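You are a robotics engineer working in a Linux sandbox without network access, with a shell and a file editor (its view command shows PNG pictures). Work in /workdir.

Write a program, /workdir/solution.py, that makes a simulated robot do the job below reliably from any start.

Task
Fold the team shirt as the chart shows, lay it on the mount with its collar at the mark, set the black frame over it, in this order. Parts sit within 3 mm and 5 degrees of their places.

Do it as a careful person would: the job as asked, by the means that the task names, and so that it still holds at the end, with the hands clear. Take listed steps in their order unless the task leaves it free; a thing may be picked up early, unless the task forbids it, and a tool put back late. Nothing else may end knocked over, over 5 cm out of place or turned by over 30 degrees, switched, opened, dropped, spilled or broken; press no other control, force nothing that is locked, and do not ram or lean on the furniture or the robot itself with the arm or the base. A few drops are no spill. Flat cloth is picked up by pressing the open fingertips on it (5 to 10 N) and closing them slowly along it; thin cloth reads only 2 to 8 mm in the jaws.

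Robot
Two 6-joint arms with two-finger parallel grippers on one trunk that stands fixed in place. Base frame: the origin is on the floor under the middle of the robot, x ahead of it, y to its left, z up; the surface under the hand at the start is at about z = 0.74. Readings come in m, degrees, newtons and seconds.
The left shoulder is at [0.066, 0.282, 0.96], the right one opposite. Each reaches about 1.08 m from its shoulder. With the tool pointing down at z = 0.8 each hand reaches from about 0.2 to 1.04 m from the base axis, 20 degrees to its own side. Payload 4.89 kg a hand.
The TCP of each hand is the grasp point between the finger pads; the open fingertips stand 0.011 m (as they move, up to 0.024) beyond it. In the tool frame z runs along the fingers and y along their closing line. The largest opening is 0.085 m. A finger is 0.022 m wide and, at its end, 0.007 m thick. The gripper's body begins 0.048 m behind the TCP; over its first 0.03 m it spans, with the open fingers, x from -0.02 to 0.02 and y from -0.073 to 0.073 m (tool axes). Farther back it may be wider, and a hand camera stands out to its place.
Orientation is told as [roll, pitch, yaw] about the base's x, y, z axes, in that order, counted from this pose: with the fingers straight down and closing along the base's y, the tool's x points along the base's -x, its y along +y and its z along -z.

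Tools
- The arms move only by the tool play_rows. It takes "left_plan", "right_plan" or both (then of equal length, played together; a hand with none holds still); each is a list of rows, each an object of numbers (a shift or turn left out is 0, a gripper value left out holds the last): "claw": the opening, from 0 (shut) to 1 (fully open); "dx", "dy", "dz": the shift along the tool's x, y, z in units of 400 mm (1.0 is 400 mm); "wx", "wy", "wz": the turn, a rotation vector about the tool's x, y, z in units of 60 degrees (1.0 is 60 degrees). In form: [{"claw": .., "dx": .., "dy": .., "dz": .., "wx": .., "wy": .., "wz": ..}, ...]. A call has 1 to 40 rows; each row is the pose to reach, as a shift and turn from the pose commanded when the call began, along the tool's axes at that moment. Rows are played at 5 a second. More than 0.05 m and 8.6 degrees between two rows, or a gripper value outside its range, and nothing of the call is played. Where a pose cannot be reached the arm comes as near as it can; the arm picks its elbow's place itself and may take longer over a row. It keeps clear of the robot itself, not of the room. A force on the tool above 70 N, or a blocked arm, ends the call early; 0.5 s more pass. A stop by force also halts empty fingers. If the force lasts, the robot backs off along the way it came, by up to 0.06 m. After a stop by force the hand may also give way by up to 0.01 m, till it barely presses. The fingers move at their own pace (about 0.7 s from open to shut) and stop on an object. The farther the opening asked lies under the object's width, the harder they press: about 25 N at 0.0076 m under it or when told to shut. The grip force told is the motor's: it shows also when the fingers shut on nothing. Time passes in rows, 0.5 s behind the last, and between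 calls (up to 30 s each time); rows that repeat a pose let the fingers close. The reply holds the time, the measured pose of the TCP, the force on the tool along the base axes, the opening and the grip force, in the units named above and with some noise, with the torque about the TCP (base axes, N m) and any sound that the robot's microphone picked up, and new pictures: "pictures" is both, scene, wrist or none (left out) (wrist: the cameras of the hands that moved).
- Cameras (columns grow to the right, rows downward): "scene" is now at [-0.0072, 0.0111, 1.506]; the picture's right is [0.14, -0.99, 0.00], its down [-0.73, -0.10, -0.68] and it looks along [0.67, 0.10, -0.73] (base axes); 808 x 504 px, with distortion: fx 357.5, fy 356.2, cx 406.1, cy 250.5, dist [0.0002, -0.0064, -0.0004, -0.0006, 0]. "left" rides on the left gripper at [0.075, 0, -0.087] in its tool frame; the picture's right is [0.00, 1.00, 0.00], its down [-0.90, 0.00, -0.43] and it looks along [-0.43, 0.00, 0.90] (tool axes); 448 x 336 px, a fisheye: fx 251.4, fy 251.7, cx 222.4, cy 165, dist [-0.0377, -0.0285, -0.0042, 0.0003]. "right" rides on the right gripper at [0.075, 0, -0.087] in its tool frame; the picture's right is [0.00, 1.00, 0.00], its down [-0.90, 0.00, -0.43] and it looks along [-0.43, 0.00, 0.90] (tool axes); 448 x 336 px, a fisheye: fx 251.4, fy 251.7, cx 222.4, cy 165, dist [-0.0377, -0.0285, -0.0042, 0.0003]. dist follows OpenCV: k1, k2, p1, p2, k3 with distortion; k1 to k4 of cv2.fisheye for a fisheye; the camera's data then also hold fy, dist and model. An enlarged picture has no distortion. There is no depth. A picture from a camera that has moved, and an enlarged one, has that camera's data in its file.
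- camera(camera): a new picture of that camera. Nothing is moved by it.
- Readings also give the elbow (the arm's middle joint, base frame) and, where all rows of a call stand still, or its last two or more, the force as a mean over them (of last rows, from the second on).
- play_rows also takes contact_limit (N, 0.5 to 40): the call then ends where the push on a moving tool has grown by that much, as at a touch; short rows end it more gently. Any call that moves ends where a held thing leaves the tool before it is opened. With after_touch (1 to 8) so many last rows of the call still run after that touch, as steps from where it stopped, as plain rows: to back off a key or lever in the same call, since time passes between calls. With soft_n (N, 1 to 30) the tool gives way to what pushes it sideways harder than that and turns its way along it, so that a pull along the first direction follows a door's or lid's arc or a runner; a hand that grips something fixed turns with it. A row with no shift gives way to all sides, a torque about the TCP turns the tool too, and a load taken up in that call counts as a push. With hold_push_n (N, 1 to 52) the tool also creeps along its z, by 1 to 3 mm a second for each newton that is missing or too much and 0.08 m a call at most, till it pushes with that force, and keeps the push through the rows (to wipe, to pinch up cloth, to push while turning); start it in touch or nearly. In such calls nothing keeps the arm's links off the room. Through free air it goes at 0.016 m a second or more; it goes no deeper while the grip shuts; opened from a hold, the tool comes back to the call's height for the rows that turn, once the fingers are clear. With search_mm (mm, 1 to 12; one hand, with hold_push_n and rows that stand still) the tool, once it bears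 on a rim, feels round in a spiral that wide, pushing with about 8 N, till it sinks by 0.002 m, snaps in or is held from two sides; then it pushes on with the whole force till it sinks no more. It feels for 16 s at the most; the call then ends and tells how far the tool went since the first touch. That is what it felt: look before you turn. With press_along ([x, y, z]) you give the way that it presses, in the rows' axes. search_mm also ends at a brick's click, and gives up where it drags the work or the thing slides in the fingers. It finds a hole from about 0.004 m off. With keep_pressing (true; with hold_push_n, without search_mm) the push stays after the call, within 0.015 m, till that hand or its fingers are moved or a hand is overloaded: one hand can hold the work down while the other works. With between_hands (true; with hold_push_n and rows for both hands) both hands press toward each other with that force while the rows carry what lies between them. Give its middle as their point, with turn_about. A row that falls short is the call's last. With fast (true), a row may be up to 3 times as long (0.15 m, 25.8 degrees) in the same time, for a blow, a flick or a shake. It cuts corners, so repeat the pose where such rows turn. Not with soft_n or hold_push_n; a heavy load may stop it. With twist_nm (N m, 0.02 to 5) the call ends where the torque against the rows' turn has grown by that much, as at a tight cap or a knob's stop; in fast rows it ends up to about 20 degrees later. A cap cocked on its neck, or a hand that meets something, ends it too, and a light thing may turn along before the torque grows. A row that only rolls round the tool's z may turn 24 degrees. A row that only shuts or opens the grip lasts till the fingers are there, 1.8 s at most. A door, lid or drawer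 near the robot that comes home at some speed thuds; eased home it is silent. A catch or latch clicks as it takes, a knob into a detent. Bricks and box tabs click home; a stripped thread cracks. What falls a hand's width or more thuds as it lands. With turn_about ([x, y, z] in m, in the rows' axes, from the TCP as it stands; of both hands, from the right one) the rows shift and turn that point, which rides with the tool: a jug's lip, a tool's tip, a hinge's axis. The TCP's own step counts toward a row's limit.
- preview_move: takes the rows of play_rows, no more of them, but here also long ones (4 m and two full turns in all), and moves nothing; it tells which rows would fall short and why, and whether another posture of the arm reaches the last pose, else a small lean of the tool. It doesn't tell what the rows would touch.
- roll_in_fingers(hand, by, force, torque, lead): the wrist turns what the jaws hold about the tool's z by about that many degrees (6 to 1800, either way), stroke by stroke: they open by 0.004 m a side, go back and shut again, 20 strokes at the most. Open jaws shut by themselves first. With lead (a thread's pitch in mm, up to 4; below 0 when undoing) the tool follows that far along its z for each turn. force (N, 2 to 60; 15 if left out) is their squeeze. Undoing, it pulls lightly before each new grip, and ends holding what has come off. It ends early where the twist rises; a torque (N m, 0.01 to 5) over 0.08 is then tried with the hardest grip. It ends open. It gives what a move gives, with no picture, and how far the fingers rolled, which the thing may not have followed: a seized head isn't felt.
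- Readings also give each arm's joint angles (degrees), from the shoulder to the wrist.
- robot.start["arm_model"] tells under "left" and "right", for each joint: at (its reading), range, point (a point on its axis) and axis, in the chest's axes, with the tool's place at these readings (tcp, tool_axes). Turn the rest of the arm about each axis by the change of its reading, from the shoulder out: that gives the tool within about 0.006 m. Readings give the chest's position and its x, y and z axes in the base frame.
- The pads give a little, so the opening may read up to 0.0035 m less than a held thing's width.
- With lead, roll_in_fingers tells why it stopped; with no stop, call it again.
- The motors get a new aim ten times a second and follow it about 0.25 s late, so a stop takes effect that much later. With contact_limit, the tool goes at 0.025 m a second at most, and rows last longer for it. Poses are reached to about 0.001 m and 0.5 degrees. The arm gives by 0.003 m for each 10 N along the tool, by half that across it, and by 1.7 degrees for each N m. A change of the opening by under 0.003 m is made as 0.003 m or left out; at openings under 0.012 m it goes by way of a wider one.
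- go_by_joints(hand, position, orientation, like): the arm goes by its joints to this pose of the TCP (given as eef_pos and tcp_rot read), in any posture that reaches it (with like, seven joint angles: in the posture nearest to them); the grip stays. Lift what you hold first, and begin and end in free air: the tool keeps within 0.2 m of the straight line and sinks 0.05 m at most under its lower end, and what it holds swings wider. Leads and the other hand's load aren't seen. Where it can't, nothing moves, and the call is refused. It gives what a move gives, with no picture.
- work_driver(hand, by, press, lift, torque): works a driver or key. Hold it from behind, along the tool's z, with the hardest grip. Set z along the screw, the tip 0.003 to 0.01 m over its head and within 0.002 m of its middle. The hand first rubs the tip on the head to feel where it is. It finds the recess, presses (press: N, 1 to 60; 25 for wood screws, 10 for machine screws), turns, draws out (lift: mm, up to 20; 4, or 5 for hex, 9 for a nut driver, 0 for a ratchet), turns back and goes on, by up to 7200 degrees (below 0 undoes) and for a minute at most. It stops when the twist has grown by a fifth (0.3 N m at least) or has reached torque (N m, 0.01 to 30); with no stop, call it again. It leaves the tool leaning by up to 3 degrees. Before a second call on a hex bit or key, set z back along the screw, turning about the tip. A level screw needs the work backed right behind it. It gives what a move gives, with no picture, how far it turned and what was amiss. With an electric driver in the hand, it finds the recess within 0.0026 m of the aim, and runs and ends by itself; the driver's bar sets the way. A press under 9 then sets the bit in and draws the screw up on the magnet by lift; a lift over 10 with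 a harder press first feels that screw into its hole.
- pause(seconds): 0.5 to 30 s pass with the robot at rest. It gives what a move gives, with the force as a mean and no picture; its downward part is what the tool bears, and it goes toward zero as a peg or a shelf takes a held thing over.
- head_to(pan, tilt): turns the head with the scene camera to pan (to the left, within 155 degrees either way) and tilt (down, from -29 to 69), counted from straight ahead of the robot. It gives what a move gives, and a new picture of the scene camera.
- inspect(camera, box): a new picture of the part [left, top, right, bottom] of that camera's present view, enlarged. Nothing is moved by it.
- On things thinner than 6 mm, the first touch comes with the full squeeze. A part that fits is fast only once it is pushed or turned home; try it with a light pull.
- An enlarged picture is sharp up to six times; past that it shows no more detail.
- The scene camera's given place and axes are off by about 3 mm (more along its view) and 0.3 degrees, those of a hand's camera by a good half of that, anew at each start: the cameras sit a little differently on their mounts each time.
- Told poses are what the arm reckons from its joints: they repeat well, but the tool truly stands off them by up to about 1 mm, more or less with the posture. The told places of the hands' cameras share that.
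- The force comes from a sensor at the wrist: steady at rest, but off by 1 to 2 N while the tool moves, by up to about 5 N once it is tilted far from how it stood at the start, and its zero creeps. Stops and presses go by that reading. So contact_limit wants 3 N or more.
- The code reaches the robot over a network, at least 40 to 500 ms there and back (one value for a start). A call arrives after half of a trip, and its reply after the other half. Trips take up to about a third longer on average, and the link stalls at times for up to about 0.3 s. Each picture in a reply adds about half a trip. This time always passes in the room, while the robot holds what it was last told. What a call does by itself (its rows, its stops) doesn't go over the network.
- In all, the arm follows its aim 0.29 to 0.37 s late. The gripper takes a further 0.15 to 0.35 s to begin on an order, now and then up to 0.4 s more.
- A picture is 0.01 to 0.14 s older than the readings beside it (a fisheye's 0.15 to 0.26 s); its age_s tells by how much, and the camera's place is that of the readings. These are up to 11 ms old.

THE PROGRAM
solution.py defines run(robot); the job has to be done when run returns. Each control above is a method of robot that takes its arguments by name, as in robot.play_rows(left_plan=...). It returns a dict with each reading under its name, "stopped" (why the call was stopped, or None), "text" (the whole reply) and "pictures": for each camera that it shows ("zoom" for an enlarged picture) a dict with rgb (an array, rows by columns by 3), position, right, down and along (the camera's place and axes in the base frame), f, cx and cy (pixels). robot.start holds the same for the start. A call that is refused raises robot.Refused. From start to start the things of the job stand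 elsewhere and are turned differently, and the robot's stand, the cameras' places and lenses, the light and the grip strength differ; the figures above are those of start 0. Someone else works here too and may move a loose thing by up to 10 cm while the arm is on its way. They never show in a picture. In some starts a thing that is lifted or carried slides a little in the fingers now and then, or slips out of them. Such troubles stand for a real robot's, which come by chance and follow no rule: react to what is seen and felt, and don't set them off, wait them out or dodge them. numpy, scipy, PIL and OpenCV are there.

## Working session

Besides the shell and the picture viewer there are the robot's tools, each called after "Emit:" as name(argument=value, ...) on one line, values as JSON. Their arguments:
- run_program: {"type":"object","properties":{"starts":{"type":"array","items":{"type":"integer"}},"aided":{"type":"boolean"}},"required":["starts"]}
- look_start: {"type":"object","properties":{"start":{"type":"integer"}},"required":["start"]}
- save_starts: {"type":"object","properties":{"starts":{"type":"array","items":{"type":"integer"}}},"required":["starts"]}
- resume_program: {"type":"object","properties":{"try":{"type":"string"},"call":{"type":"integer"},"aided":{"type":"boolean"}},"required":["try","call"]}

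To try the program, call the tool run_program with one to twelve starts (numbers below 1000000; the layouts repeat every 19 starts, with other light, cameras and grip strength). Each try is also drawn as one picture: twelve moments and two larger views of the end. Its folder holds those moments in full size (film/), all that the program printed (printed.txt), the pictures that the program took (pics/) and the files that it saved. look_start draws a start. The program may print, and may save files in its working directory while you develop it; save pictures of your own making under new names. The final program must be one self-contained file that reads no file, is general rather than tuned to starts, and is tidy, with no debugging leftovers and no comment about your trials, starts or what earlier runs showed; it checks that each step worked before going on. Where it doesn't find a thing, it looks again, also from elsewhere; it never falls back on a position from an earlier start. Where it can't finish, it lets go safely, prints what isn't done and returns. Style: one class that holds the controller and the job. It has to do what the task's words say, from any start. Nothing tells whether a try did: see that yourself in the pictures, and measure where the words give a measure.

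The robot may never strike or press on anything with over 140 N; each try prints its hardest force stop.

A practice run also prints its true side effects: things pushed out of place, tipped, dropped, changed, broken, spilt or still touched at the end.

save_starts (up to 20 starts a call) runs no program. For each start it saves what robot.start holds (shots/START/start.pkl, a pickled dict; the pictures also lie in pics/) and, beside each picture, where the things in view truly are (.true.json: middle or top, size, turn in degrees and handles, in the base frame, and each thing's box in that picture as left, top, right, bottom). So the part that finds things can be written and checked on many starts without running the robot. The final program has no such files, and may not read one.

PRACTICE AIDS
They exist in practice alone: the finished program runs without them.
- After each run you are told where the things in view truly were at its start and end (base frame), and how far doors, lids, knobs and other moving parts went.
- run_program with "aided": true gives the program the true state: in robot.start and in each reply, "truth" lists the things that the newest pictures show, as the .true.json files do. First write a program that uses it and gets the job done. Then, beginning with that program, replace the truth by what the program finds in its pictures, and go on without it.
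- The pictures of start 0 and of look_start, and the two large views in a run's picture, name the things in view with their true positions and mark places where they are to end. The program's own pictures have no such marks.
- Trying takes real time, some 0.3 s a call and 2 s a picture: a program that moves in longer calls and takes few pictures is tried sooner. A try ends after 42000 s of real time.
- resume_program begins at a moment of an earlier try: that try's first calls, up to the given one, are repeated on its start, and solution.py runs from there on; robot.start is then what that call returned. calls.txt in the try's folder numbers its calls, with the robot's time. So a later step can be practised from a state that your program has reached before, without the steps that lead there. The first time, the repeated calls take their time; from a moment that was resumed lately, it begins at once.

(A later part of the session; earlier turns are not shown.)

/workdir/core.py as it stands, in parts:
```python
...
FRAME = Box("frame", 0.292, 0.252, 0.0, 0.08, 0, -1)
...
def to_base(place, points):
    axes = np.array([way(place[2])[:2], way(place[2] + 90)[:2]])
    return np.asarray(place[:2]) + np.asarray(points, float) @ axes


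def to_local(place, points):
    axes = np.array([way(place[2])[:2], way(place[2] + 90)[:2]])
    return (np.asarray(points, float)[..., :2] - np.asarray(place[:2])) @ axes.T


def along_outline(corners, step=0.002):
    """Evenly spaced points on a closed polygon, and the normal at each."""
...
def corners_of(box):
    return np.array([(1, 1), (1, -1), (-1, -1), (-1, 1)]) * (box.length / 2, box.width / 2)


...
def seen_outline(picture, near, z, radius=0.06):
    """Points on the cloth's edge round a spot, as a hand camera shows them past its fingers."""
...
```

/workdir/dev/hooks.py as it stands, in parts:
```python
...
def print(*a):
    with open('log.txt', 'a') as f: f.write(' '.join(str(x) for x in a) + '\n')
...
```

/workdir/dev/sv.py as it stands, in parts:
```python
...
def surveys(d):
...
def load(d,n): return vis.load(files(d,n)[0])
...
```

```bash
cd /workdir && cat dev/hooks.py dev/x4.py dev/sv.py dev/fake.py dev/keep.sh mk; ls runs | tail -30; ls dev/keep; nproc
```

```text
import os, time, traceback, pickle
START = int(os.getcwd().split('start')[-1].split('_')[0]); VAR = START // 19
def print(*a):
    with open('log.txt', 'a') as f: f.write(' '.join(str(x) for x in a) + '\n')
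np.set_printoptions(precision=4, suppress=True, linewidth=200)
T0 = time.time()
_call = ShirtFramer.call
def call(self, control, **kw):
    import sys
    names = []; f = sys._getframe(1)
    while f and len(names) < 4:
        if f.f_code.co_name not in ('call', 'move', '<dictcomp>'): names.append(f.f_code.co_name)
        f = f.f_back
    r = _call(self, control, **kw); self.calls = getattr(self, 'calls', 0) + 1
    line = f"#{self.calls} {control} {'<'.join(names[:3])} t={r.get('t')} wall={time.time()-T0:.0f}"
    if r.get('stopped'): line += ' STOP ' + str(r['stopped'])[:150]
    odd = [k + ':' + str(r[k])[:80] for k in r if k not in self.robot.start and k not in ('truth',) and 'mean force' not in k and 'allow a turn' not in k and control != 'inspect']
    if odd: line += ' ODD ' + str(odd)[:300]
    if control in ('play_rows', 'pause', 'go_by_joints'):
        for h in HANDS:
            if h + '_plan' in kw or control != 'play_rows':
                line += f" | {h[0]} {r[h+'_eef_pos']} r{r[h+'_tcp_rot']} F{r[h+'_contact_force']} w{r[h+'_gripper_width']} g{r[h+'_grasp_force']}"
    print(line.replace(', ', ','))
    if control == 'inspect':
        for t in r.get('truth', []):
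            if 'team' in t['name']: print('   TRUTH', str({k: v for k, v in t.items() if k not in ('box', 'name', 'corners')}).replace(' ', ''))
    if r.get('pictures') and control != 'inspect':
        for t in r.get('truth', []):
            if 'team' not in t['name']:
                key = str([t['name'][-5:], t['centre'], t['yaw'], t['tilt']]).replace(' ', '')
                if SEEN.get(t['name']) != key: SEEN[t['name']] = key; print('   THING', key)
    return r
SEEN = {}
ShirtFramer.call = call
_run = globals().get('run')
def run(robot):
    try: dev(robot)
    except Exception: print(traceback.format_exc().strip())
_refine = refine_box
def refine_box(p, b, pl, z):
    r = _refine(p, b, pl, z); print('   BOX', b.name, p.get('model'), r[0], round(r[1], 2)); return r

_fit_box = fit_box
def fit_box(o, h):
    r = _fit_box(o, h); print('   FIT', r[0], r[1]); return r
_sp = shows_print
def shows_print(p, n, z):
    print('   PRINT', np.mean(~is_red(top_view(p, n, (-0.17, -0.07), (-0.04, 0.04), z)[0]))); return _sp(p, n, z)
_fs = fit_shirt
def fit_shirt(*a):
    r = _fs(*a); print('   SHIRT', r[0], round(r[1], 2)); return r
def dev(robot):
    global HEM_MARGIN, LAY_SWEEP
    HEM_MARGIN = (.015, .024)[VAR % 2]
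    k = VAR % 3
    LAY_SWEEP = (0, 0, .025)[k]
    if k: LAY[-2:] = [(-.06, .05, 25), (-.09, .011, 12)]
    print('variant', HEM_MARGIN, k)
    j = ShirtFramer(robot)
    if START % 19 in (3, 5, 7):
        pc = j.plan_carry
        j.plan_carry = lambda f, g, r: pc(f, g + (r > 0) * np.array({3: (.004, 0, 0), 5: (0, -.004, 0), 7: (-.0035, .0035, 0)}[START % 19]), r)
    j.work()
# sv.py RUN cols step[:k],... [starts] -> rectified wrist survey views (k-th survey of that step) to /tmp/m.png
import sys,glob,re; sys.path[:0]=['/workdir','/workdir/dev']
from core import *
import vis
def nums(l): return np.array([float(x) for x in re.findall(r'-?\d+\.\d*(?:e-?\d+)?',l)])
def surveys(d):
    out={}; pics=[]; mount=[]
    for l in open(d+'/log.txt'):
        m=re.match(r'#(\d+) play_rows grip<overhead<survey',l)
        if m: pics.append(int(m[1]))
        m=re.match(r'#\d+ \w+ (\S+)',l)
        if 'STEP' in l: step=l.split()[1]
        if 'BOX mount fish' in l: mount.append(nums(l)[:3])
        if 'FIT' in l and pics:
            f=nums(l); kind='strip' if f[3]>.3 else 'packet'
            if mount and np.linalg.norm(np.mean(mount[-2:],0)[:2]-f[:2])<.1: kind='laid'; f[:3]=np.mean(mount[-2:],0)
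            out.setdefault(kind,[]).append((pics,f)); pics=[]
    return out
def files(d,n):
    calls=[int(m[1]) for l in open(d+'/log.txt') for m in [re.match(r'#(\d+) (head_to|inspect|camera|play_rows grip<overhead|play_rows grip<pinch)',l)] if m]
    ks=sorted({f.split('/')[-1][:3] for f in glob.glob(d+'/pics/*.png')})[1:]
    return sorted(glob.glob(f'{d}/pics/{ks[calls.index(n)]}_*.png'))
def load(d,n): return vis.load(files(d,n)[0])
if __name__=='__main__':
    ims=[]; cols=int(sys.argv[2])
    for d in sorted(glob.glob(f'/workdir/dev/keep/{int(sys.argv[1]):03d}_*')):
        st=d.split('start')[1]
        if sys.argv[4:] and st not in sys.argv[4:]: continue
        S=surveys(d)
        for kind in sys.argv[3].split(','):
            kind,k=(kind+':-1').split(':')[:2]
            v=np.zeros((320,300,3),np.uint8)
            if kind in S:
                pics,f=S[kind][int(k)]; sc=1.6 if kind=='strip' else 1
                v=top_view(load(d,pics[0]),f[:3],(-.16*sc,.16*sc),(-.15*sc,.15*sc),.768 if kind=='laid' else .75,.001*sc)[0][:320,:300][::-1,::-1,::-1].copy()
                a,b=int(90/sc),int((225 if sc>1 else 110)/sc); cv2.rectangle(v,(150-a,160-b),(150+a,160+b),(255,128,0),1)
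            cv2.putText(v,st+' '+kind,(3,13),0,.5,(0,0,0),1); ims.append(v)
    while len(ims)%cols: ims.append(ims[0]*0)
    cv2.imwrite('/tmp/m.png',np.vstack([np.hstack(ims[i:i+cols]) for i in range(0,len(ims),cols)]))
"""dry run: kinematic fake robot that shows the start picture; catches plain bugs"""
import sys,pickle,os,numpy as np
sys.path.insert(0,'/workdir')
from scipy.spatial.transform import Rotation as Rot
class Fake:
    class Refused(Exception): pass
    def __init__(s,i):
        s.start=pickle.load(open(f'/workdir/shots/{i}/start.pkl','rb')); s.st=dict(s.start); s.st['t']=0; s.roll={}
    def head_to(s,**k): return dict(s.st,pictures={'scene':s.start['pictures']['scene']})
    def inspect(s,**k): return dict(s.st,pictures={'zoom':s.start['pictures']['scene']})
    def pause(s,**k): return dict(s.st,pictures={})
    def play_rows(s,**k):
        D=np.diag([-1.,1,-1]); n=0
        for h in ('left','right'):
            if h+'_plan' not in k: continue
            rows=k[h+'_plan']; n=len(rows); assert 1<=n<=40
            R=Rot.from_euler('xyz',s.st[h+'_tcp_rot'],degrees=True).as_matrix()@D; p=np.array(s.st[h+'_eef_pos']); pd=np.zeros(3); pw=Rot.identity()
            for r in rows:
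                assert all(type(v) is float for v in r.values()),r
                d=np.array([r.get(x,0) for x in('dx','dy','dz')])*.4; w=Rot.from_rotvec(np.array([r.get(x,0) for x in('wx','wy','wz')])*60,degrees=True)
                assert np.linalg.norm(d-pd)<=.05 and np.degrees((pw.inv()*w).magnitude())<=8.6,(d,pd,np.degrees((pw.inv()*w).magnitude())); pd,pw=d,w
                pose=np.r_[p+R@d,Rot.from_matrix(R@w.as_matrix()@D).as_euler('xyz',degrees=True)]; a=S.arm_state(h,pose)
                if a[0]>.815 or abs(a[2])>175 or abs(a[2]-s.roll.get(h,a[2]))>90: note(f'REACH {h} {pose.round(2)} {np.round(a,3)}')
                s.roll[h]=a[2]
                if 'claw' in r: assert 0<=r['claw']<=1; s.st[h+'_gripper_width']=max(.01,r['claw']*.085)
            s.st[h+'_eef_pos']=np.round(p+R@d,4).tolist(); s.st[h+'_tcp_rot']=np.round(Rot.from_matrix(R@w.as_matrix()@D).as_euler('xyz',degrees=True),1).tolist()
        s.st['t']=round(s.st['t']+n*.2+.5,1)
        return dict(s.st,pictures=s.start['pictures'])
import core as S
NOTES=[]
def note(x):
    import traceback
    if len(NOTES)<4: NOTES.append(x+' in '+'<'.join(t.name for t in traceback.extract_stack()[-7:-4]))
class J(S.ShirtFramer):
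    stage=0; off=0
    def setup(j,i):
        e,sh,F,M=pickle.load(open('/workdir/dev/lay.pkl','rb'))[i]; j.P={S.BOARD:M+(0,0,90),S.FRAME:F+(0,0,90)}; j.log=[]
    def look_at_cloth(j,*a):
        o=super().look_at_cloth(*a)
        if not j.stage: return o
        sh=np.r_[S.to_base(j.bench,(.455-np.clip(j.bench[0]-.49,0,.06),j.off)),j.bench[2]+180]; P=S.SHIRT.copy()
        if j.stage==2: P[:,1]=np.maximum(P[:,1],-.09)
        if j.stage>=3: P=np.array([(0,.09),(.44,.09),(.44,-.09),(0,-.09)])
        if j.stage>=4: P[:,0]=np.maximum(P[:,0],.22)
        if j.stage>=5: P[:,0]-=.33; sh=j.P[S.BOARD]
        P=P[np.linalg.norm(P-np.roll(P,1,0),axis=1)>1e-4]
        return S.along_outline(S.to_base(sh,P),.001)[0]
    def survey(j,h): o=j.look_at_cloth(); j.overhead(o.mean(0),h); return o
    def look_for(j,b): return j.P[b].copy()
    def locate(j,b,last=None): j.overhead(j.P[b],b.top); return j.P[b].copy()
    def let_go(j,*a,**k): j.stage+=1; j.log.append(str([int(j.pose(h)[4]) for h in S.HANDS])); super().let_go(*a,**k)
    def slide(j,s,p,g,h): super().slide(s,p,g,h); j.off+=S.to_local(p,g)[1]; j.log.append(f'slide{j.off:.2f}')
    def push_mount(j,a): j.log.append(f'push{S.to_local(j.mount,a).round(2)}'); super().push_mount(a); j.P[S.BOARD]=j.mount.copy()
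    def drag_frame(j,h,f,s,rest=0):
        super().drag_frame(h,f,s,rest); j.P[S.FRAME][:2]+=s[-1]; j.log.append('drag')
    def plan_carry(j,f,g,r): j.goal=g; return super().plan_carry(f,g,r)
    def carry_frame(j,c): super().carry_frame(c); j.P[S.FRAME]=j.goal.copy(); j.log.append('carry'+str([int(x[0][4]) for x in c.values()]))
if __name__=='__main__':
    es=S.edge_spot
    S.seen_outline=lambda p,near,z,**k: None
    S.edge_spot=lambda o,near,*a: np.array(near) if o is None else es(o,near,*a)
    sp=S.shows_print
    for i in map(int,sys.argv[1:]) if sys.argv[1:] else range(19):
        j=J(Fake(i)); j.setup(i); S.shows_print=lambda *a: sp(*a) if j.stage==0 else j.stage>=5
        S.print=lambda *a: None if a[0]=='PACKET' else j.log.append(str(a)); NOTES.clear()
        j.work(); print(i,j.now['t'],' '.join(j.log).replace(', ',','),*NOTES,sep=' ; ')
#!/bin/sh
for d in /workdir/runs/$(printf %03d $1)_*; do k=/workdir/dev/keep/$(basename $d); mkdir -p $k; cp -r $d/pics $d/log.txt $k/; done
#!/bin/sh
cd /workdir; cat core.py dev/hooks.py dev/$1.py > solution.py; python3 -m py_compile solution.py
012_start76
012_start79
012_start80
012_start91
012_start95
012_start96
013_start20
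013_start21
013_start23
013_start26
013_start27
013_start28
013_start29
013_start32
013_start33
013_start35
013_start49
013_start50
014_start231
014_start240
014_start252
014_start262
014_start273
014_start284
014_start285
014_start293
014_start305
014_start317
014_start334
014_start337
013_start20
013_start21
013_start23
013_start26
013_start27
013_start28
013_start29
013_start32
013_start33
013_start35
013_start49
013_start50
014_start231
014_start240
014_start252
014_start262
014_start273
014_start284
014_start285
014_start293
014_start305
014_start317
014_start334
014_start337
2
```

```bash
cd /workdir && python3 dev/sv.py 14 6 strip,packet,laid 273 284 337 252 262 285 305 317 && grep TRUTH dev/keep/014_start273/log.txt | tail -2 && grep TRUTH dev/keep/014_start284/log.txt | tail -1; grep -h PACKET dev/keep/014*/log.txt
```

```text
   TRUTH {'centre':[0.714,-0.332,0.769],'top_z':0.789,'own_corners':[[0.819,-0.277,0.762],[0.82,-0.375,0.764],[0.729,-0.286,0.774],[0.764,-0.371,0.769]],'lies_open':0.26,'neck':[0.825,-0.314,0.761]}
   TRUTH {'centre':[0.714,-0.332,0.769],'top_z':0.789,'own_corners':[[0.819,-0.277,0.762],[0.82,-0.375,0.764],[0.729,-0.286,0.774],[0.764,-0.371,0.769]],'lies_open':0.26,'neck':[0.825,-0.314,0.761]}
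   TRUTH {'centre':[0.712,-0.353,0.768],'top_z':0.789,'own_corners':[[0.821,-0.302,0.765],[0.821,-0.402,0.761],[0.739,-0.292,0.765],[0.745,-0.411,0.77]],'lies_open':0.26,'neck':[0.821,-0.336,0.764]}
PACKET [0.0068 0.0173] 6.25 [0.2431 0.2106]
PACKET [ 0.0039 -0.0066] 3.9999999999999996 [0.233  0.1884]
PACKET [ 0.0019 -0.0161] -20.0 [0.2487 0.2444]
PACKET [0.0047 0.0134] 4.25 [0.2431 0.2266]
PACKET [ 0.0031 -0.0069] -0.75 [0.2282 0.1993]
PACKET [0.001  0.0019] 2.5 [0.2285 0.1962]
PACKET [0.0017 0.024 ] 19.25 [0.2551 0.2485]
PACKET [-0.0037  0.0143] 1.75 [0.2227 0.1919]
PACKET [0.0032 0.0117] 15.5 [0.2549 0.2607]
PACKET [-0.0008  0.0055] -3.75 [0.2348 0.2086]
PACKET [0.0001 0.0047] -8.25 [0.2289 0.2013]
```

View /tmp/m.png

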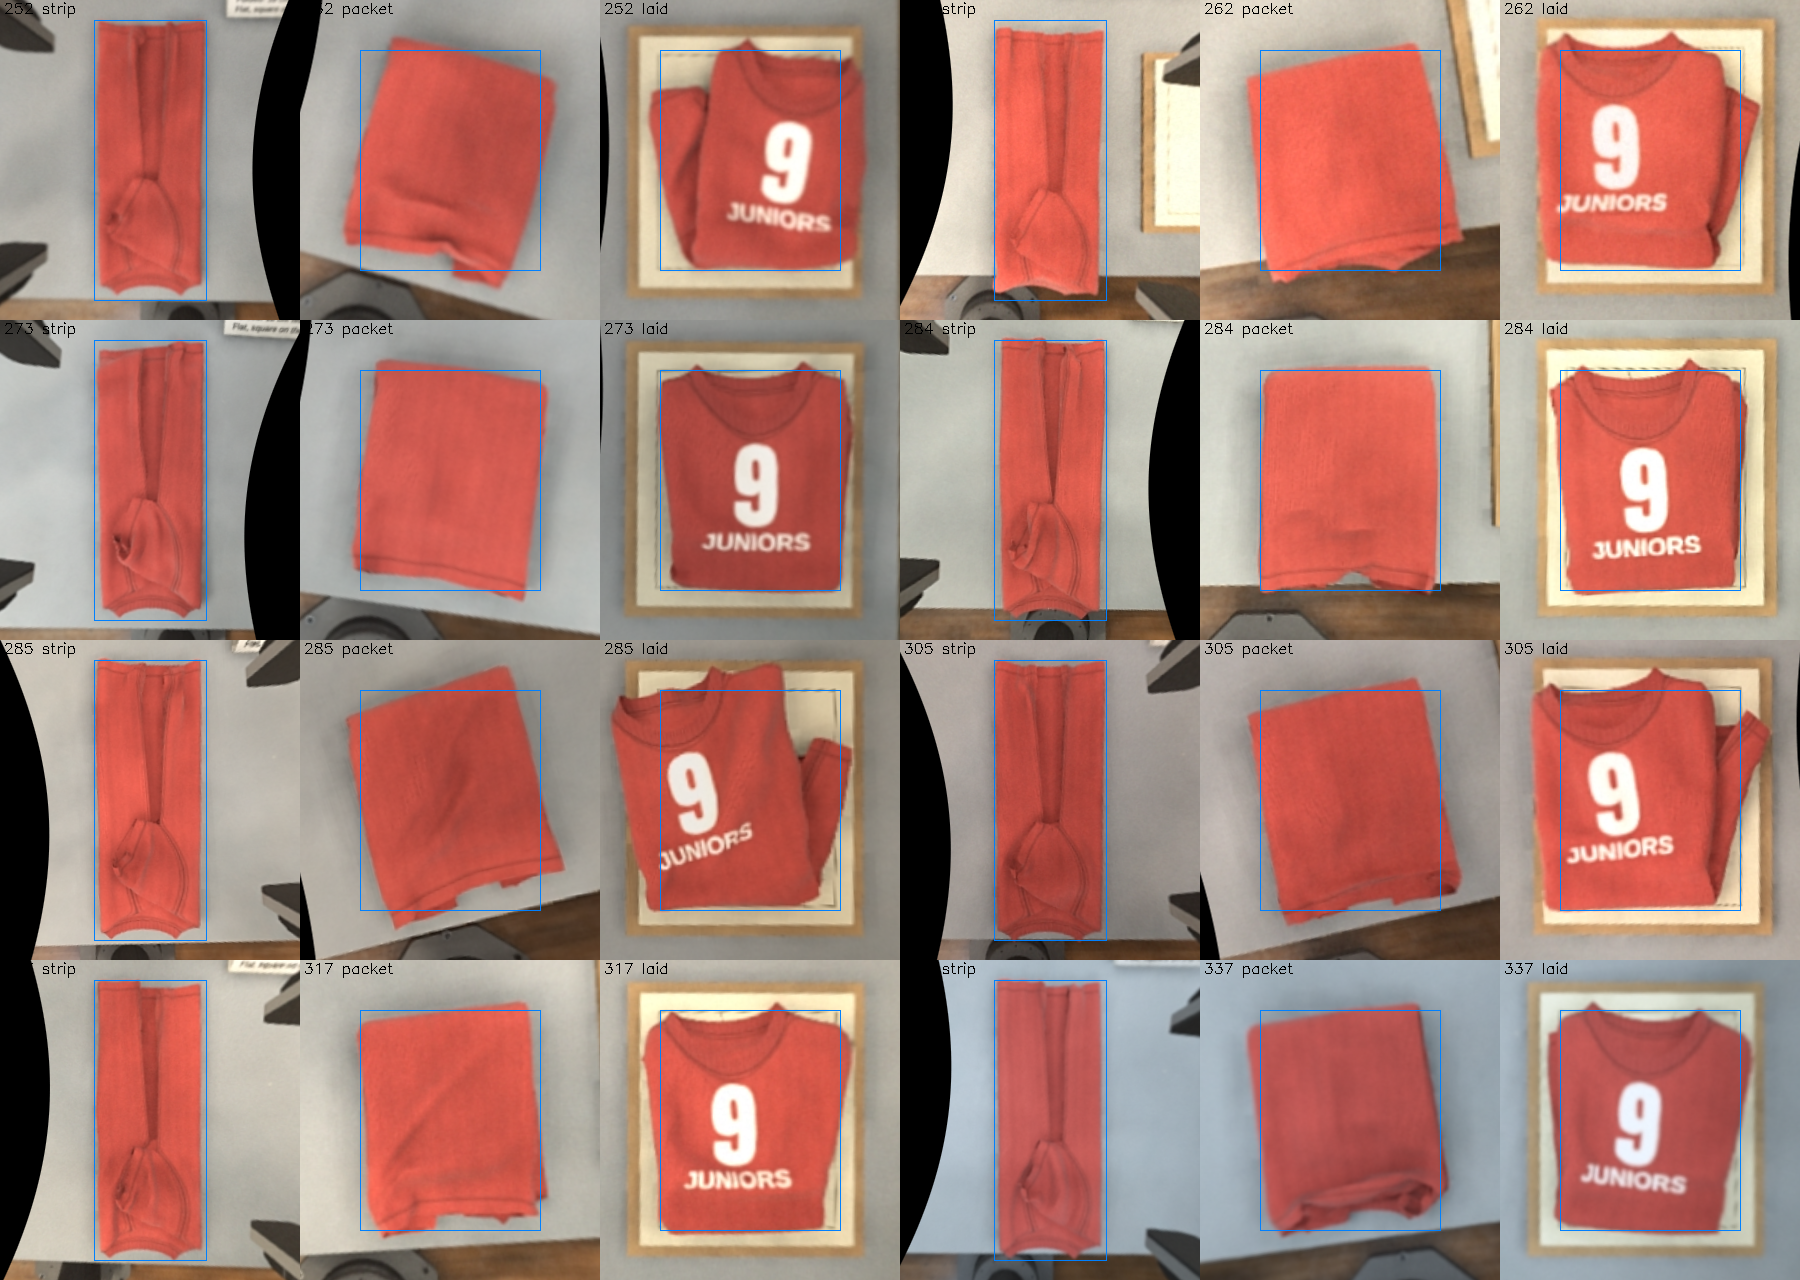

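```bash
cd /workdir && python3 - <<'E'
import json,glob
f=glob.glob('shots/11/pics/*scene*.true.json')[0]
for t in json.load(open(f)): print(t)
E
grep -v -e BOX -e THING dev/keep/014_start334/log.txt | grep -v 'park<' | cut -c1-330 | sed -n 22,75p
```

```text
time_s
things
   TRUTH {'centre':[0.718,-0.209,0.743],'top_z':0.767,'own_corners':[[0.951,-0.071,0.759],[0.921,-0.38,0.756],[0.583,-0.367,0.762],[0.595,-0.073,0.75]],'lies_open':0.94,'neck':[0.534,-0.189,0.715]}
   SHIRT [  0.9472  -0.2275 173.7216] 0.69
   PRINT 0.0
#25 head_to views<look_at_cloth<find_shirt t=52.6 wall=428
#26 inspect zoom<look_at_cloth<find_shirt t=None wall=429
   TRUTH {'centre':[0.718,-0.209,0.743],'top_z':0.767,'own_corners':[[0.951,-0.071,0.759],[0.921,-0.38,0.756],[0.583,-0.367,0.762],[0.595,-0.073,0.75]],'lies_open':0.94,'neck':[0.534,-0.189,0.715]}
   SHIRT [  0.9472  -0.2275 173.7148] 0.69
#27 play_rows travel<spread_sleeves<attempt t=57.9 wall=434 | l [0.6229,-0.0833,0.8023] r[0.1,0.0,-96.3] F[0.3,0.4,-0.3] w0.0403 g0.1 | r [0.6026,-0.3,0.8027] r[-0.2,0.1,83.7] F[0.3,0.3,-0.2] w0.0403 g0.0
#28 play_rows spread_sleeves<attempt<work t=61.3 wall=477 | l [0.6721,0.0494,0.8722] r[0.0,0.0,-96.4] F[0.2,0.9,-0.3] w0.0403 g0.1 | r [0.6172,-0.4377,0.8707] r[0.1,0.0,83.7] F[0.1,0.6,-1.0] w0.0403 g0.0
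#31 head_to views<look_at_cloth<find_shirt t=67.7 wall=486
#32 inspect zoom<look_at_cloth<find_shirt t=None wall=487
   TRUTH {'centre':[0.719,-0.208,0.743],'top_z':0.767,'own_corners':[[0.951,-0.071,0.759],[0.921,-0.38,0.756],[0.584,-0.436,0.749],[0.615,-0.007,0.758]],'lies_open':0.98,'neck':[0.533,-0.188,0.716]}
   SHIRT [  0.9472  -0.2274 173.7401] 0.7
#33 play_rows travel<spread_sleeves<attempt t=72.8 wall=494 | l [0.6184,-0.147,0.8021] r[0.0,-0.1,-96.2] F[0.1,0.2,0.1] w0.0403 g0.1
#34 play_rows spread_sleeves<attempt<work t=76.6 wall=551 | l [0.6715,0.0498,0.8728] r[0.0,0.0,-96.2] F[0.5,-0.4,-0.4] w0.0403 g0.1
#37 head_to views<look_at_cloth<find_shirt t=83.0 wall=562
#38 inspect zoom<look_at_cloth<find_shirt t=None wall=563
   TRUTH {'centre':[0.72,-0.206,0.742],'top_z':0.759,'own_corners':[[0.951,-0.071,0.759],[0.921,-0.38,0.756],[0.584,-0.436,0.749],[0.637,0.051,0.746]],'lies_open':1.0,'neck':[0.534,-0.188,0.715]}
   SHIRT [  0.9473  -0.2276 173.7005] 0.69
#40 play_rows travel<pinch<take t=89.2 wall=571 | l [0.6455,0.0493,0.8183] r[0.0,0.1,6.7] F[-0.3,0.3,0.6] w0.0284 g0.0
#41 play_rows grip<pinch<take t=90.2 wall=573 | l [0.6458,0.0496,0.8182] r[0.0,0.1,6.7] F[-0.2,0.1,0.9] w0.0284 g0.1
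#42 play_rows pinch<take<fold_side t=91.4 wall=582 | l [0.6473,0.0424,0.7717] r[0.0,0.1,6.6] F[-0.1,0.2,0.7] w0.0284 g0.0
#43 play_rows grip<press_and_shut<pinch t=93.9 wall=642 | l [0.6481,0.0416,0.7662] r[-0.2,-0.3,6.6] F[0.2,-1.1,6.6] w0.0023 g33.1
#44 play_rows carry<fold_side<fold_left_side t=95.7 wall=679 | l [0.635,-0.0595,0.825] r[0.3,0.2,-4.0] F[0.5,1.0,0.5] w0.0023 g32.8
#46 play_rows travel<pinch<take t=102.2 wall=788 | r [0.9607,-0.0775,0.822] r[-0.2,-16.1,-6.1] F[1.1,1.4,-0.2] w0.0284 g0.0
#47 play_rows grip<pinch<take t=103.2 wall=809 | r [0.9609,-0.0778,0.822] r[-0.1,-16.1,-6.1] F[1.0,1.2,0.0] w0.0284 g0.1
#48 play_rows pinch<take<fold_side t=104.4 wall=836 | r [0.9595,-0.0777,0.7749] r[-0.1,-16.1,-6.6] F[0.9,1.4,-0.3] w0.0284 g0.1
#49 play_rows grip<press_and_shut<pinch t=106.9 wall=902 | r [0.9599,-0.0777,0.768] r[-0.3,-16.5,-6.6] F[1.3,-0.7,6.3] w0.0017 g32.3
#50 play_rows carry<fold_side<fold_left_side t=109.1 wall=958 ODD ['left hand out of reach,approached as far as the arm can:row 6 (row 6: the arm would meet the other arm; short by 0.011 m and 1.0 degrees','right hand out of reach,approached as far as the arm can:row 6 (row 6: the arm would meet the other arm; short by 0.01 m an
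Trying again: the hands have no hold.
#51 play_rows set_down<attempt<work t=110.8 wall=1004 | l [0.6172,-0.2218,0.7772] r[-0.1,0.1,-16.0] F[0.3,-0.3,1.2] w0.0023 g33.1 | r [0.9467,-0.162,0.7746] r[0.1,-3.1,-6.3] F[0.7,0.9,-0.1] w0.0017 g32.8
#52 play_rows grip<let_go<set_down t=112.3 wall=1037 | l [0.6172,-0.2218,0.7772] r[-0.1,0.1,-16.0] F[0.1,-0.1,1.2] w0.0447 g0.1 | r [0.9467,-0.1621,0.7746] r[0.1,-3.1,-6.3] F[0.8,1.0,0.1] w0.0452 g0.0
#53 play_rows let_go<set_down<attempt t=113.9 wall=1063 ODD ['left hand out of reach,approached as far as the arm can:row 4 (row 4: the arm would meet the other arm; short by 0.011 m and 0.0 degrees'] | l [0.6176,-0.222,0.8068] r[-0.1,0.1,-16.0] F[-0.3,0.3,-0.4] w0.0447 g0.1 | r [0.9473,-0.1622,0.8142] r[0.1,-3.1,-6.3] F[1.3,0.7
#55 head_to views<look_at_cloth<find_shirt t=120.1 wall=1073
#56 inspect zoom<look_at_cloth<find_shirt t=None wall=1074
   TRUTH {'centre':[0.719,-0.226,0.744],'top_z':0.763,'own_corners':[[0.946,-0.174,0.755],[0.923,-0.371,0.756],[0.586,-0.427,0.749],[0.615,-0.236,0.76]],'lies_open':0.77,'neck':[0.536,-0.178,0.714]}
   SHIRT [  0.9495  -0.2171 174.095 ] 0.66
#58 head_to views<look_at_cloth<fold_right_side t=123.0 wall=1078
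#59 inspect zoom<look_at_cloth<fold_right_side t=None wall=1079
   TRUTH {'centre':[0.719,-0.226,0.744],'top_z':0.763,'own_corners':[[0.946,-0.174,0.755],[0.923,-0.371,0.756],[0.586,-0.427,0.749],[0.615,-0.236,0.76]],'lies_open':0.77,'neck':[0.536,-0.178,0.714]}
   FIT [ 0.7271 -0.2389 -4.5457] [0.4687 0.3407]
   SHIRT [  0.9495  -0.2171 174.1036] 0.66
#61 play_rows travel<pinch<take t=131.6 wall=1091 | l [0.5902,-0.4383,0.8239] r[-0.4,-32.0,-25.0] F[-0.1,0.6,2.1] w0.0281 g0.0
#62 play_rows grip<pinch<take t=132.6 wall=1093 | l [0.5905,-0.4381,0.8239] r[-0.4,-32.0,-25.0] F[-0.1,0.3,1.9] w0.0281 g0.1
#63 play_rows pinch<take<fold_side t=133.8 wall=1102 | l [0.6011,-0.4235,0.7746] r[0.1,-31.8,-25.2] F[0.7,0.5,0.7] w0.0275 g0.0
#64 play_rows grip<press_and_shut<pinch t=137.3 wall=1168 | l [0.6008,-0.4233,0.7681] r[0.2,-32.0,-25.3] F[1.8,1.3,7.6] w0.002 g27.5
#65 play_rows carry<fold_side<fold_right_side t=139.1 wall=1207 | l [0.6137,-0.3192,0.8306] r[0.1,-18.6,-14.8] F[-0.3,0.0,0.0] w0.002 g27.3
#67 play_rows travel<pinch<take t=144.8 wall=1334 ODD ['right hand out of reach,approached as far as the arm can:row 16 (row 16: the arm would meet the other arm; short by 0.025 m and 0.0 degre'] | r [0.9257,-0.3762,0.8431] r[0.0,0.1,-4.2] F[0.6,0.7,-0.7] w0.0284 g0.2
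No hold on the cloth: an arm did not get to its place.
#70 play_rows travel<pinch<take t=154.1 wall=1551 ODD ['right hand out of reach,approached as far as the arm can:row 16 (row 16: the arm would meet the other arm; short by 0.03 m and 0.0 degree'] | r [0.9267,-0.378,0.8491] r[0.0,0.1,-4.2] F[0.7,0.7,0.2] w0.0284 g0.0
No hold on the cloth: an arm did not get to its place.
#72 play_rows carry<fold_side<fold_right_side t=160.0 wall=1733 | l [0.6253,-0.1371,0.7879] r[-0.2,0.1,0.8] F[0.4,-0.6,0.8] w0.002 g27.4
#73 play_rows grip<let_go<fold_side t=161.4 wall=1776 | l [0.6253,-0.1371,0.7878] r[-0.2,0.1,0.8] F[0.3,-0.2,1.0] w0.0281 g0.0
#74 play_rows let_go<fold_side<fold_right_side t=162.9 wall=1807 | l [0.6268,-0.1174,0.828] r[-0.2,0.1,0.8] F[-0.1,-0.4,0.1] w0.0281 g0.0
```

```bash
cd /workdir && python3 - <<'E'
import json,glob
f=glob.glob('shots/11/pics/*scene*.true.json')[0]
for t in json.load(open(f))['things']: print(t)
E
grep -v -e BOX -e THING dev/keep/014_start334/log.txt | grep -v 'park<' | cut -c1-300 | sed -n 76,118p; python3 dev/sv.py 14 3 strip:0,strip:1,strip:-1 334
```

```text
{'name': 'red team shirt', 'centre': [0.834, -0.197, 0.742], 'corners': [[0.937, -0.455, 0.743], [0.96, 0.05, 0.743], [0.61, -0.02, 0.742], [0.595, -0.353, 0.742]], 'top_z': 0.748, 'own_corners': [[0.61, -0.02, 0.742], [0.595, -0.353, 0.742], [0.937, -0.455, 0.743], [0.96, 0.05, 0.743]], 'lies_open': 1.0, 'neck': [1.037, -0.207, 0.742], 'box': [350, 189, 528, 307]}
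{'name': 'black box frame', 'centre': [0.825, 0.264, 0.78], 'size': [0.252, 0.292, 0.08], 'yaw': 164.0, 'tilt': 0, 'foot_top_z': [0.74, 0.82], 'box': [182, 192, 338, 295]}
#76 head_to views<look_at_cloth<fold_right_side t=168.8 wall=1817
#77 inspect zoom<look_at_cloth<fold_right_side t=None wall=1818
   TRUTH {'centre':[0.716,-0.195,0.748],'top_z':0.773,'own_corners':[[0.94,-0.179,0.755],[0.921,-0.254,0.743],[0.604,-0.13,0.768],[0.612,-0.209,0.761]],'lies_open':0.48,'neck':[0.537,-0.186,0.711]}
   FIT [ 0.7342 -0.2    -4.0457] [0.4763 0.1758]
#79 head_to views<look_at_cloth<survey t=171.4 wall=1823
#80 inspect zoom<look_at_cloth<survey t=None wall=1825
   TRUTH {'centre':[0.716,-0.195,0.748],'top_z':0.773,'own_corners':[[0.94,-0.179,0.755],[0.921,-0.254,0.743],[0.604,-0.13,0.768],[0.612,-0.209,0.761]],'lies_open':0.48,'neck':[0.537,-0.186,0.711]}
#82 play_rows travel<overhead<survey t=177.6 wall=1833 | r [0.7371,-0.2007,1.0276] r[0.0,0.4,90.2] F[1.0,-0.1,-0.2] w0.0853 g0.1
#83 play_rows grip<overhead<survey t=178.6 wall=1835 | r [0.737,-0.2009,1.0277] r[0.0,0.4,90.1] F[0.9,0.0,-0.2] w0.0853 g0.0
#84 play_rows travel<overhead<survey t=184.9 wall=1844 | r [0.7381,-0.2012,1.028] r[0.0,0.2,-90.3] F[0.3,0.8,0.0] w0.0853 g0.1
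#85 play_rows grip<overhead<survey t=185.9 wall=1847 | r [0.7381,-0.2012,1.028] r[0.0,0.2,-90.2] F[0.1,1.4,0.1] w0.0853 g0.0
   FIT [ 0.7413 -0.1952 -3.7957] [0.426  0.1763]
#86 play_rows travel<slide<fold_hem t=192.1 wall=1864 | l [0.6373,-0.1896,0.7812] r[0.0,0.3,-4.0] F[0.7,-0.6,1.1] w0.0809 g0.1 | r [0.8617,-0.2034,0.7833] r[0.0,-0.1,-3.7] F[0.0,1.0,-0.1] w0.08 g0.1
#87 play_rows slide<fold_hem<attempt t=194.2 wall=1921 STOP stopped in row 4 (right hand): the force on the tool changed by as much as was asked; the commanded pose now lies on the row's line,as far along as t ODD ['stopped in row 4 (right hand):the force on the tool changed by as much as was asked;
#88 play_rows slide<fold_hem<attempt t=196.2 wall=2005 STOP stopped in row 4 (left hand): the force on the tool changed by as much as was asked; the commanded pose now lies on the row's line,as far along as th ODD ['stopped in row 4 (left hand):the force on the tool changed by as much as was asked; 
#89 play_rows slide<fold_hem<attempt t=200.3 wall=2219 | l [0.6492,-0.0523,0.7593] r[0.1,-0.1,-3.9] F[-0.3,-1.9,5.5] w0.078 g2.1 | r [0.8702,-0.0674,0.7577] r[0.0,-0.2,-3.7] F[0.9,-0.8,4.2] w0.0809 g1.6
#90 play_rows slide<fold_hem<attempt t=202.1 wall=2265 | l [0.649,-0.0516,0.8168] r[0.0,0.0,-3.9] F[-0.2,-0.3,-0.3] w0.08 g0.2 | r [0.8702,-0.0662,0.8149] r[0.0,-0.1,-3.7] F[1.4,0.6,-0.3] w0.08 g0.0
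#92 head_to views<look_at_cloth<survey t=207.8 wall=2275
#93 inspect zoom<look_at_cloth<survey t=None wall=2277
   TRUTH {'centre':[0.726,-0.06,0.747],'top_z':0.771,'own_corners':[[0.949,-0.045,0.757],[0.93,-0.116,0.744],[0.614,0.007,0.766],[0.622,-0.074,0.76]],'lies_open':0.48,'neck':[0.55,-0.053,0.707]}
#95 play_rows travel<overhead<survey t=213.6 wall=2285 | r [0.7478,-0.0673,1.0286] r[-0.2,-0.1,90.0] F[0.2,0.1,0.3] w0.0853 g0.0
#96 play_rows grip<overhead<survey t=214.5 wall=2287 | r [0.7476,-0.0677,1.0285] r[-0.1,-0.1,90.0] F[0.3,0.0,0.0] w0.0853 g0.0
#97 play_rows travel<overhead<survey t=220.9 wall=2298 | r [0.7475,-0.0669,1.0281] r[-0.1,-0.2,-90.2] F[0.6,0.8,0.1] w0.0853 g0.1
#98 play_rows grip<overhead<survey t=221.9 wall=2301 | r [0.7475,-0.0669,1.0282] r[-0.1,-0.2,-90.1] F[0.3,0.8,-0.1] w0.0853 g0.0
   FIT [ 0.7527 -0.0608 -3.5457] [0.4199 0.1754]
#100 play_rows travel<pinch<take t=234.0 wall=2321 | l [0.9538,-0.003,0.8226] r[0.1,-27.9,-70.6] F[0.0,0.9,0.4] w0.0275 g0.1 | r [0.9475,-0.1415,0.8212] r[-0.1,-7.9,71.7] F[0.2,1.1,0.3] w0.0281 g0.1
#101 play_rows grip<pinch<take t=235.0 wall=2324 | l [0.9539,-0.0026,0.8223] r[0.1,-27.8,-70.6] F[0.5,0.7,1.3] w0.0275 g0.1 | r [0.9475,-0.1416,0.8209] r[-0.2,-7.9,71.7] F[0.7,1.2,0.1] w0.0281 g0.1
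#102 play_rows pinch<take<fold_hem t=236.4 wall=2351 | l [0.9526,-0.0082,0.7838] r[-0.1,-26.4,-71.2] F[7.1,-1.4,12.3] w0.0275 g0.0 | r [0.9383,-0.1321,0.7774] r[0.0,-8.4,71.2] F[0.4,1.1,-0.4] w0.0281 g0.0
#103 play_rows grip<press_and_shut<pinch t=239.0 wall=2433 | l [0.9531,-0.0082,0.7857] r[-0.1,-27.3,-70.7] F[3.9,-0.9,7.2] w0.0 g26.6
#104 play_rows grip<press_and_shut<pinch t=241.5 wall=2526 | r [0.9388,-0.132,0.7692] r[0.0,-8.5,71.2] F[-1.4,1.8,6.4] w0.002 g32.5
#105 play_rows grip<let_go<pinch t=243.9 wall=2607 | l [0.9523,-0.0082,0.7853] r[-0.2,-27.0,-70.7] F[0.8,-0.4,1.1] w0.0281 g0.0 | r [0.9386,-0.1319,0.7704] r[0.0,-8.4,71.2] F[0.6,0.4,0.0] w0.0275 g0.1
#106 play_rows let_go<pinch<take t=245.5 wall=2650 | l [0.9494,-0.007,0.823] r[0.0,-28.2,-70.3] F[0.7,0.0,0.5] w0.0281 g0.1 | r [0.9386,-0.1325,0.8046] r[0.0,-8.4,71.2] F[0.8,0.8,-0.6] w0.0275 g0.0
Trying again: the hands have no hold.
#109 head_to views<look_at_cloth<survey t=254.9 wall=2665
#110 inspect zoom<look_at_cloth<survey t=None wall=2667
   TRUTH {'centre':[0.731,-0.063,0.747],'top_z':0.766,'own_corners':[[0.954,-0.049,0.756],[0.944,-0.122,0.745],[0.624,0.006,0.766],[0.627,-0.077,0.759]],'lies_open':0.49,'neck':[0.55,-0.052,0.711]}
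#112 play_rows travel<overhead<survey t=262.4 wall=2679 | r [0.7451,-0.068,1.0251] r[-0.1,0.0,-89.7] F[0.9,0.3,-0.2] w0.0853 g0.0
#113 play_rows grip<overhead<survey t=264.3 wall=2683 | r [0.7451,-0.068,1.025] r[-0.1,0.0,-89.7] F[0.8,0.6,0.0] w0.0853 g0.0
#114 play_rows travel<overhead<survey t=270.7 wall=2691 | r [0.7475,-0.0681,1.0277] r[0.1,0.2,90.0] F[0.6,0.9,-0.7] w0.0853 g0.1
#115 play_rows grip<overhead<survey t=271.6 wall=2693 | r [0.7475,-0.0681,1.0278] r[0.1,0.2,89.9] F[1.0,1.3,-0.5] w0.0853 g0.0
   FIT [ 0.7551 -0.0642 -4.0457] [0.424 0.175]
#117 play_rows travel<pinch<take t=281.8 wall=2711 | l [0.9557,-0.0082,0.8209] r[0.1,-31.9,-71.2] F[0.1,-0.1,1.2] w0.0281 g0.0 | r [0.9354,-0.1471,0.8206] r[-0.1,-3.9,70.9] F[0.7,0.8,0.3] w0.0284 g0.1
#118 play_rows grip<pinch<take t=282.7 wall=2714 | l [0.9558,-0.0081,0.821] r[0.1,-31.9,-71.2] F[0.0,-0.3,1.5] w0.0281 g0.1 | r [0.9355,-0.1474,0.8204] r[-0.1,-3.9,70.9] F[0.7,0.7,-0.3] w0.0284 g0.0
```

View /tmp/m.png

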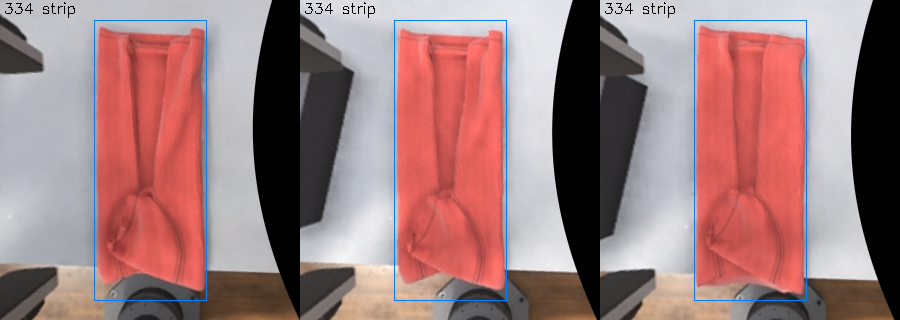

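```bash
cd /workdir && cat > /tmp/room.py <<'E'
import sys,pickle; sys.path[:0]=['/workdir','/workdir/dev']
from core import *
np.set_printoptions(precision=3,suppress=True)
for i,(e,sh,F,M) in enumerate(pickle.load(open('dev/lay.pkl','rb'))):
    F=F+(0,0,90); M=M+(0,0,90); b=np.array(e)
    right=to_local(b,to_base(M,corners_of(FRAME)))[:,1].max()+.28
    fo=to_local(b,to_base(F,along_outline(corners_of(FRAME))[0]))
    left=fo[:,1].min()-.31
    left2=(fo[:,1]-np.interp(fo[:,0],(.2,.3),(.31,.26))).min()
    wish=-to_base(b,(.4,0))[1]
    y=lambda l: to_base(b,(.4,np.clip(wish,right,max(l,right))))[1]
    print(i,b,'frame',F,'u',round(to_local(b,F)[0],3),'mount',M[:2],'y0 %.3f %.3f'%(y(left),y(left2)),'gap %.3f'%(left2-right))
E
python3 /tmp/room.py
cat > /tmp/fb.py <<'E'
import sys,glob; sys.path[:0]=['/workdir','/workdir/dev']
from core import *
import sv
np.set_printoptions(precision=4,suppress=True)
def fit_box(outline, near_heading):
    turn = min(near_heading + np.arange(-30, 31), key=lambda turn: np.ptp(to_local((0, 0, turn), outline), axis=0).prod())
    local = to_local((0, 0, turn), outline)
    u, v = (local - (local.min(0) + local.max(0)) / 2).T
    flanks = [(np.abs(u) < u.max() - 0.04) & (side * v > 0) for side in (1, -1)]
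    turn += np.degrees(np.mean([np.polyfit(u[flank], v[flank], 1)[0] for flank in flanks]))
    local = to_local((0, 0, turn), outline)
    return np.r_[to_base((0, 0, turn), (local.min(0) + local.max(0)) / 2), turn], np.ptp(local, axis=0)
for d in sorted(glob.glob('dev/keep/014_*')):
    S=sv.surveys(d); print(d[-3:],end=' ')
    for kind,h in (('strip',.008),('packet',.012),('laid',.028)):
        if kind not in S: continue
        pics,f=S[kind][-1]
        os_=[seen_outline(sv.load(d,p),f[:2],.74+h,.3) for p in pics]; m=np.mean([o.mean(0) for o in os_],0)
        o=np.vstack([x-x.mean(0)+m for x in os_]); p,s=fit_box(o,0)
        l=to_local(p,o); w=[np.ptp(l[np.abs(l[:,0]-u*s[0])<.006,1]) for u in (-.4,-.2,0,.2,.4)]
        print(kind,'%.1f'%p[2],(s*1000).round().astype(int),(np.array(w)*1000).round().astype(int),'par',round((os_[0].mean(0)-os_[1].mean(0))[1]*1000*np.sign(sv.load(d,pics[0])['position'][1]-m[1]),1),end=' | ')
        if kind=='laid': print((to_local(f,p)*1000).round(1),round(p[2]-f[2],1),end='')
    print()
E
python3 /tmp/fb.py
```

```text
0 [ 0.463  0.012 -2.811] frame [  0.742   0.494 -72.   ] u 0.255 mount [ 0.656 -0.415] y0 -0.004 -0.004 gap 0.014
1 [ 0.508 -0.073 -5.179] frame [  0.775   0.411 -79.   ] u 0.222 mount [ 0.686 -0.497] y0 -0.088 -0.088 gap 0.021
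2 [ 0.498 -0.051 -0.252] frame [  0.699   0.374 184.   ] u 0.199 mount [ 0.713 -0.481] y0 -0.073 -0.073 gap 0.002
3 [ 0.443  0.017 -3.395] frame [  0.698   0.44  173.   ] u 0.23 mount [ 0.631 -0.409] y0 -0.013 -0.004 gap 0.010
4 [0.484 0.112 6.591] frame [ 0.629  0.537 10.   ] u 0.193 mount [ 0.749 -0.32 ] y0 0.106 0.106 gap 0.014
5 [0.491 0.082 0.891] frame [ 0.736  0.557 39.   ] u 0.252 mount [ 0.717 -0.348] y0 0.061 0.061 gap 0.006
6 [0.449 0.046 2.462] frame [ 0.717  0.512 93.   ] u 0.288 mount [ 0.686 -0.385] y0 0.030 0.030 gap 0.030
7 [0.45  0.109 6.398] frame [  0.605   0.569 -28.   ] u 0.205 mount [ 0.722 -0.323] y0 0.102 0.102 gap 0.023
8 [0.484 0.128 5.385] frame [  0.721   0.566 185.   ] u 0.277 mount [ 0.74  -0.304] y0 0.119 0.119 gap 0.025
9 [ 0.485  0.018 -3.526] frame [  0.72    0.491 124.   ] u 0.205 mount [ 0.675 -0.409] y0 -0.014 -0.014 gap -0.009
10 [0.457 0.078 6.505] frame [0.649 0.493 1.   ] u 0.238 mount [ 0.726 -0.349] y0 0.076 0.076 gap 0.005
11 [ 0.561 -0.197 -5.643] frame [  0.825   0.264 254.   ] u 0.217 mount [ 0.738 -0.62 ] y0 -0.228 -0.207 gap 0.026
12 [ 0.567 -0.033  2.716] frame [ 0.821  0.475 40.   ] u 0.277 mount [ 0.808 -0.428] y0 -0.013 -0.000 gap 0.015
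13 [ 0.425 -0.1    2.159] frame [  0.656   0.374 244.   ] u 0.248 mount [ 0.652 -0.531] y0 -0.118 -0.073 gap 0.045
14 [0.507 0.058 6.286] frame [  0.722   0.523 253.   ] u 0.265 mount [ 0.769 -0.373] y0 0.052 0.052 gap 0.045
15 [0.56  0.132 6.481] frame [  0.694   0.605 -70.   ] u 0.186 mount [ 0.826 -0.3  ] y0 0.126 0.126 gap 0.025
16 [ 0.476 -0.005 -2.399] frame [  0.723   0.458 119.   ] u 0.228 mount [ 0.678 -0.433] y0 -0.034 -0.034 gap -0.015
17 [ 0.47  -0.05  -5.823] frame [  0.773   0.47  191.   ] u 0.248 mount [ 0.655 -0.44 ] y0 -0.016 -0.016 gap 0.038
18 [ 0.511 -0.091  2.131] frame [ 0.662  0.394 76.   ] u 0.169 mount [ 0.741 -0.499] y0 -0.082 -0.068 gap 0.018
231 strip -3.0 [446 171] [165 166 166 168 170] par 0.5 | packet -6.4 [223 183] [181 180 177 176 175] par -3.7 | laid -6.8 [232 202] [169 184 190 202 196] par -2.3 | [ 4.1 14.5] -3.3
240 strip 5.0 [434 169] [161 163 166 166 165] par 3.7 | packet 7.9 [220 192] [191 183 182 179 178] par -0.5 | laid 4.3 [230 189] [170 176 181 188 171] par 3.3 | [ 4. -7.] 1.5
252 strip 1.2 [439 172] [164 164 166 170 169] par 0.1 | packet 2.7 [220 179] [174 176 179 177 172] par -2.1 | laid -3.6 [231 219] [176 195 212 213 151] par 0.8 | [ 5. -7.] -4.5
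262 strip 6.3 [433 175] [168 167 167 170 173] par 3.7 | packet 7.7 [224 199] [196 199 192 186 181] par 0.4 | laid 5.1 [234 221] [177 196 210 221 182] par 3.3 | [5.5 5.1] -1.6
273 strip 7.3 [442 171] [161 163 167 168 170] par 3.2 | packet 7.9 [221 177] [176 174 175 174 173] par -0.1 | laid 7.5 [228 199] [170 176 187 198 187] par 1.5 | [ 2.  -7.8] 0.8
284 strip 2.0 [451 168] [157 158 163 167 166] par 6.5 | packet 1.8 [228 178] [175 174 177 174 174] par 2.7 | laid 3.9 [231 195] [170 173 181 188 190] par 6.0 | [1.  2.7] 1.5
285 strip -3.7 [449 171] [160 163 167 171 169] par 0.6 | packet -2.5 [226 185] [182 181 179 179 174] par -1.9 | laid 9.6 [251 239] [182 216 230 173 175] par 1.2 | [ 7.6 11.1] 12.4
293 strip 4.4 [443 171] [167 167 170 170 167] par -2.5 | packet 6.3 [217 182] [177 178 180 178 179] par -6.9 | laid 6.2 [222 192] [168 170 181 192 172] par -4.0 | [-2.6 12.1] 0.4
305 strip -5.5 [453 177] [168 170 172 173 177] par -0.4 | packet -7.1 [219 184] [183 181 182 179 181] par -3.5 | laid -4.3 [241 240] [179 196 215 238 181] par -1.4 | [ 7.3 -2.3] 1.2
317 strip 3.6 [447 169] [164 165 167 165 164] par -0.9 | packet 3.9 [219 182] [181 178 177 174 175] par -2.3 | laid -0.3 [233 209] [169 175 191 206 199] par -2.8 | [-0.9  5.4] -2.6
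334 strip -4.0 [433 175] [172 170 174 173 172] par 1.6 | 
337 strip 6.8 [449 167] [162 164 164 165 166] par -1.2 | packet 5.9 [212 181] [180 179 177 174 173] par -5.5 | laid 2.5 [223 201] [169 171 187 199 188] par -2.7 | [-0.6  5.1] -4.0
```

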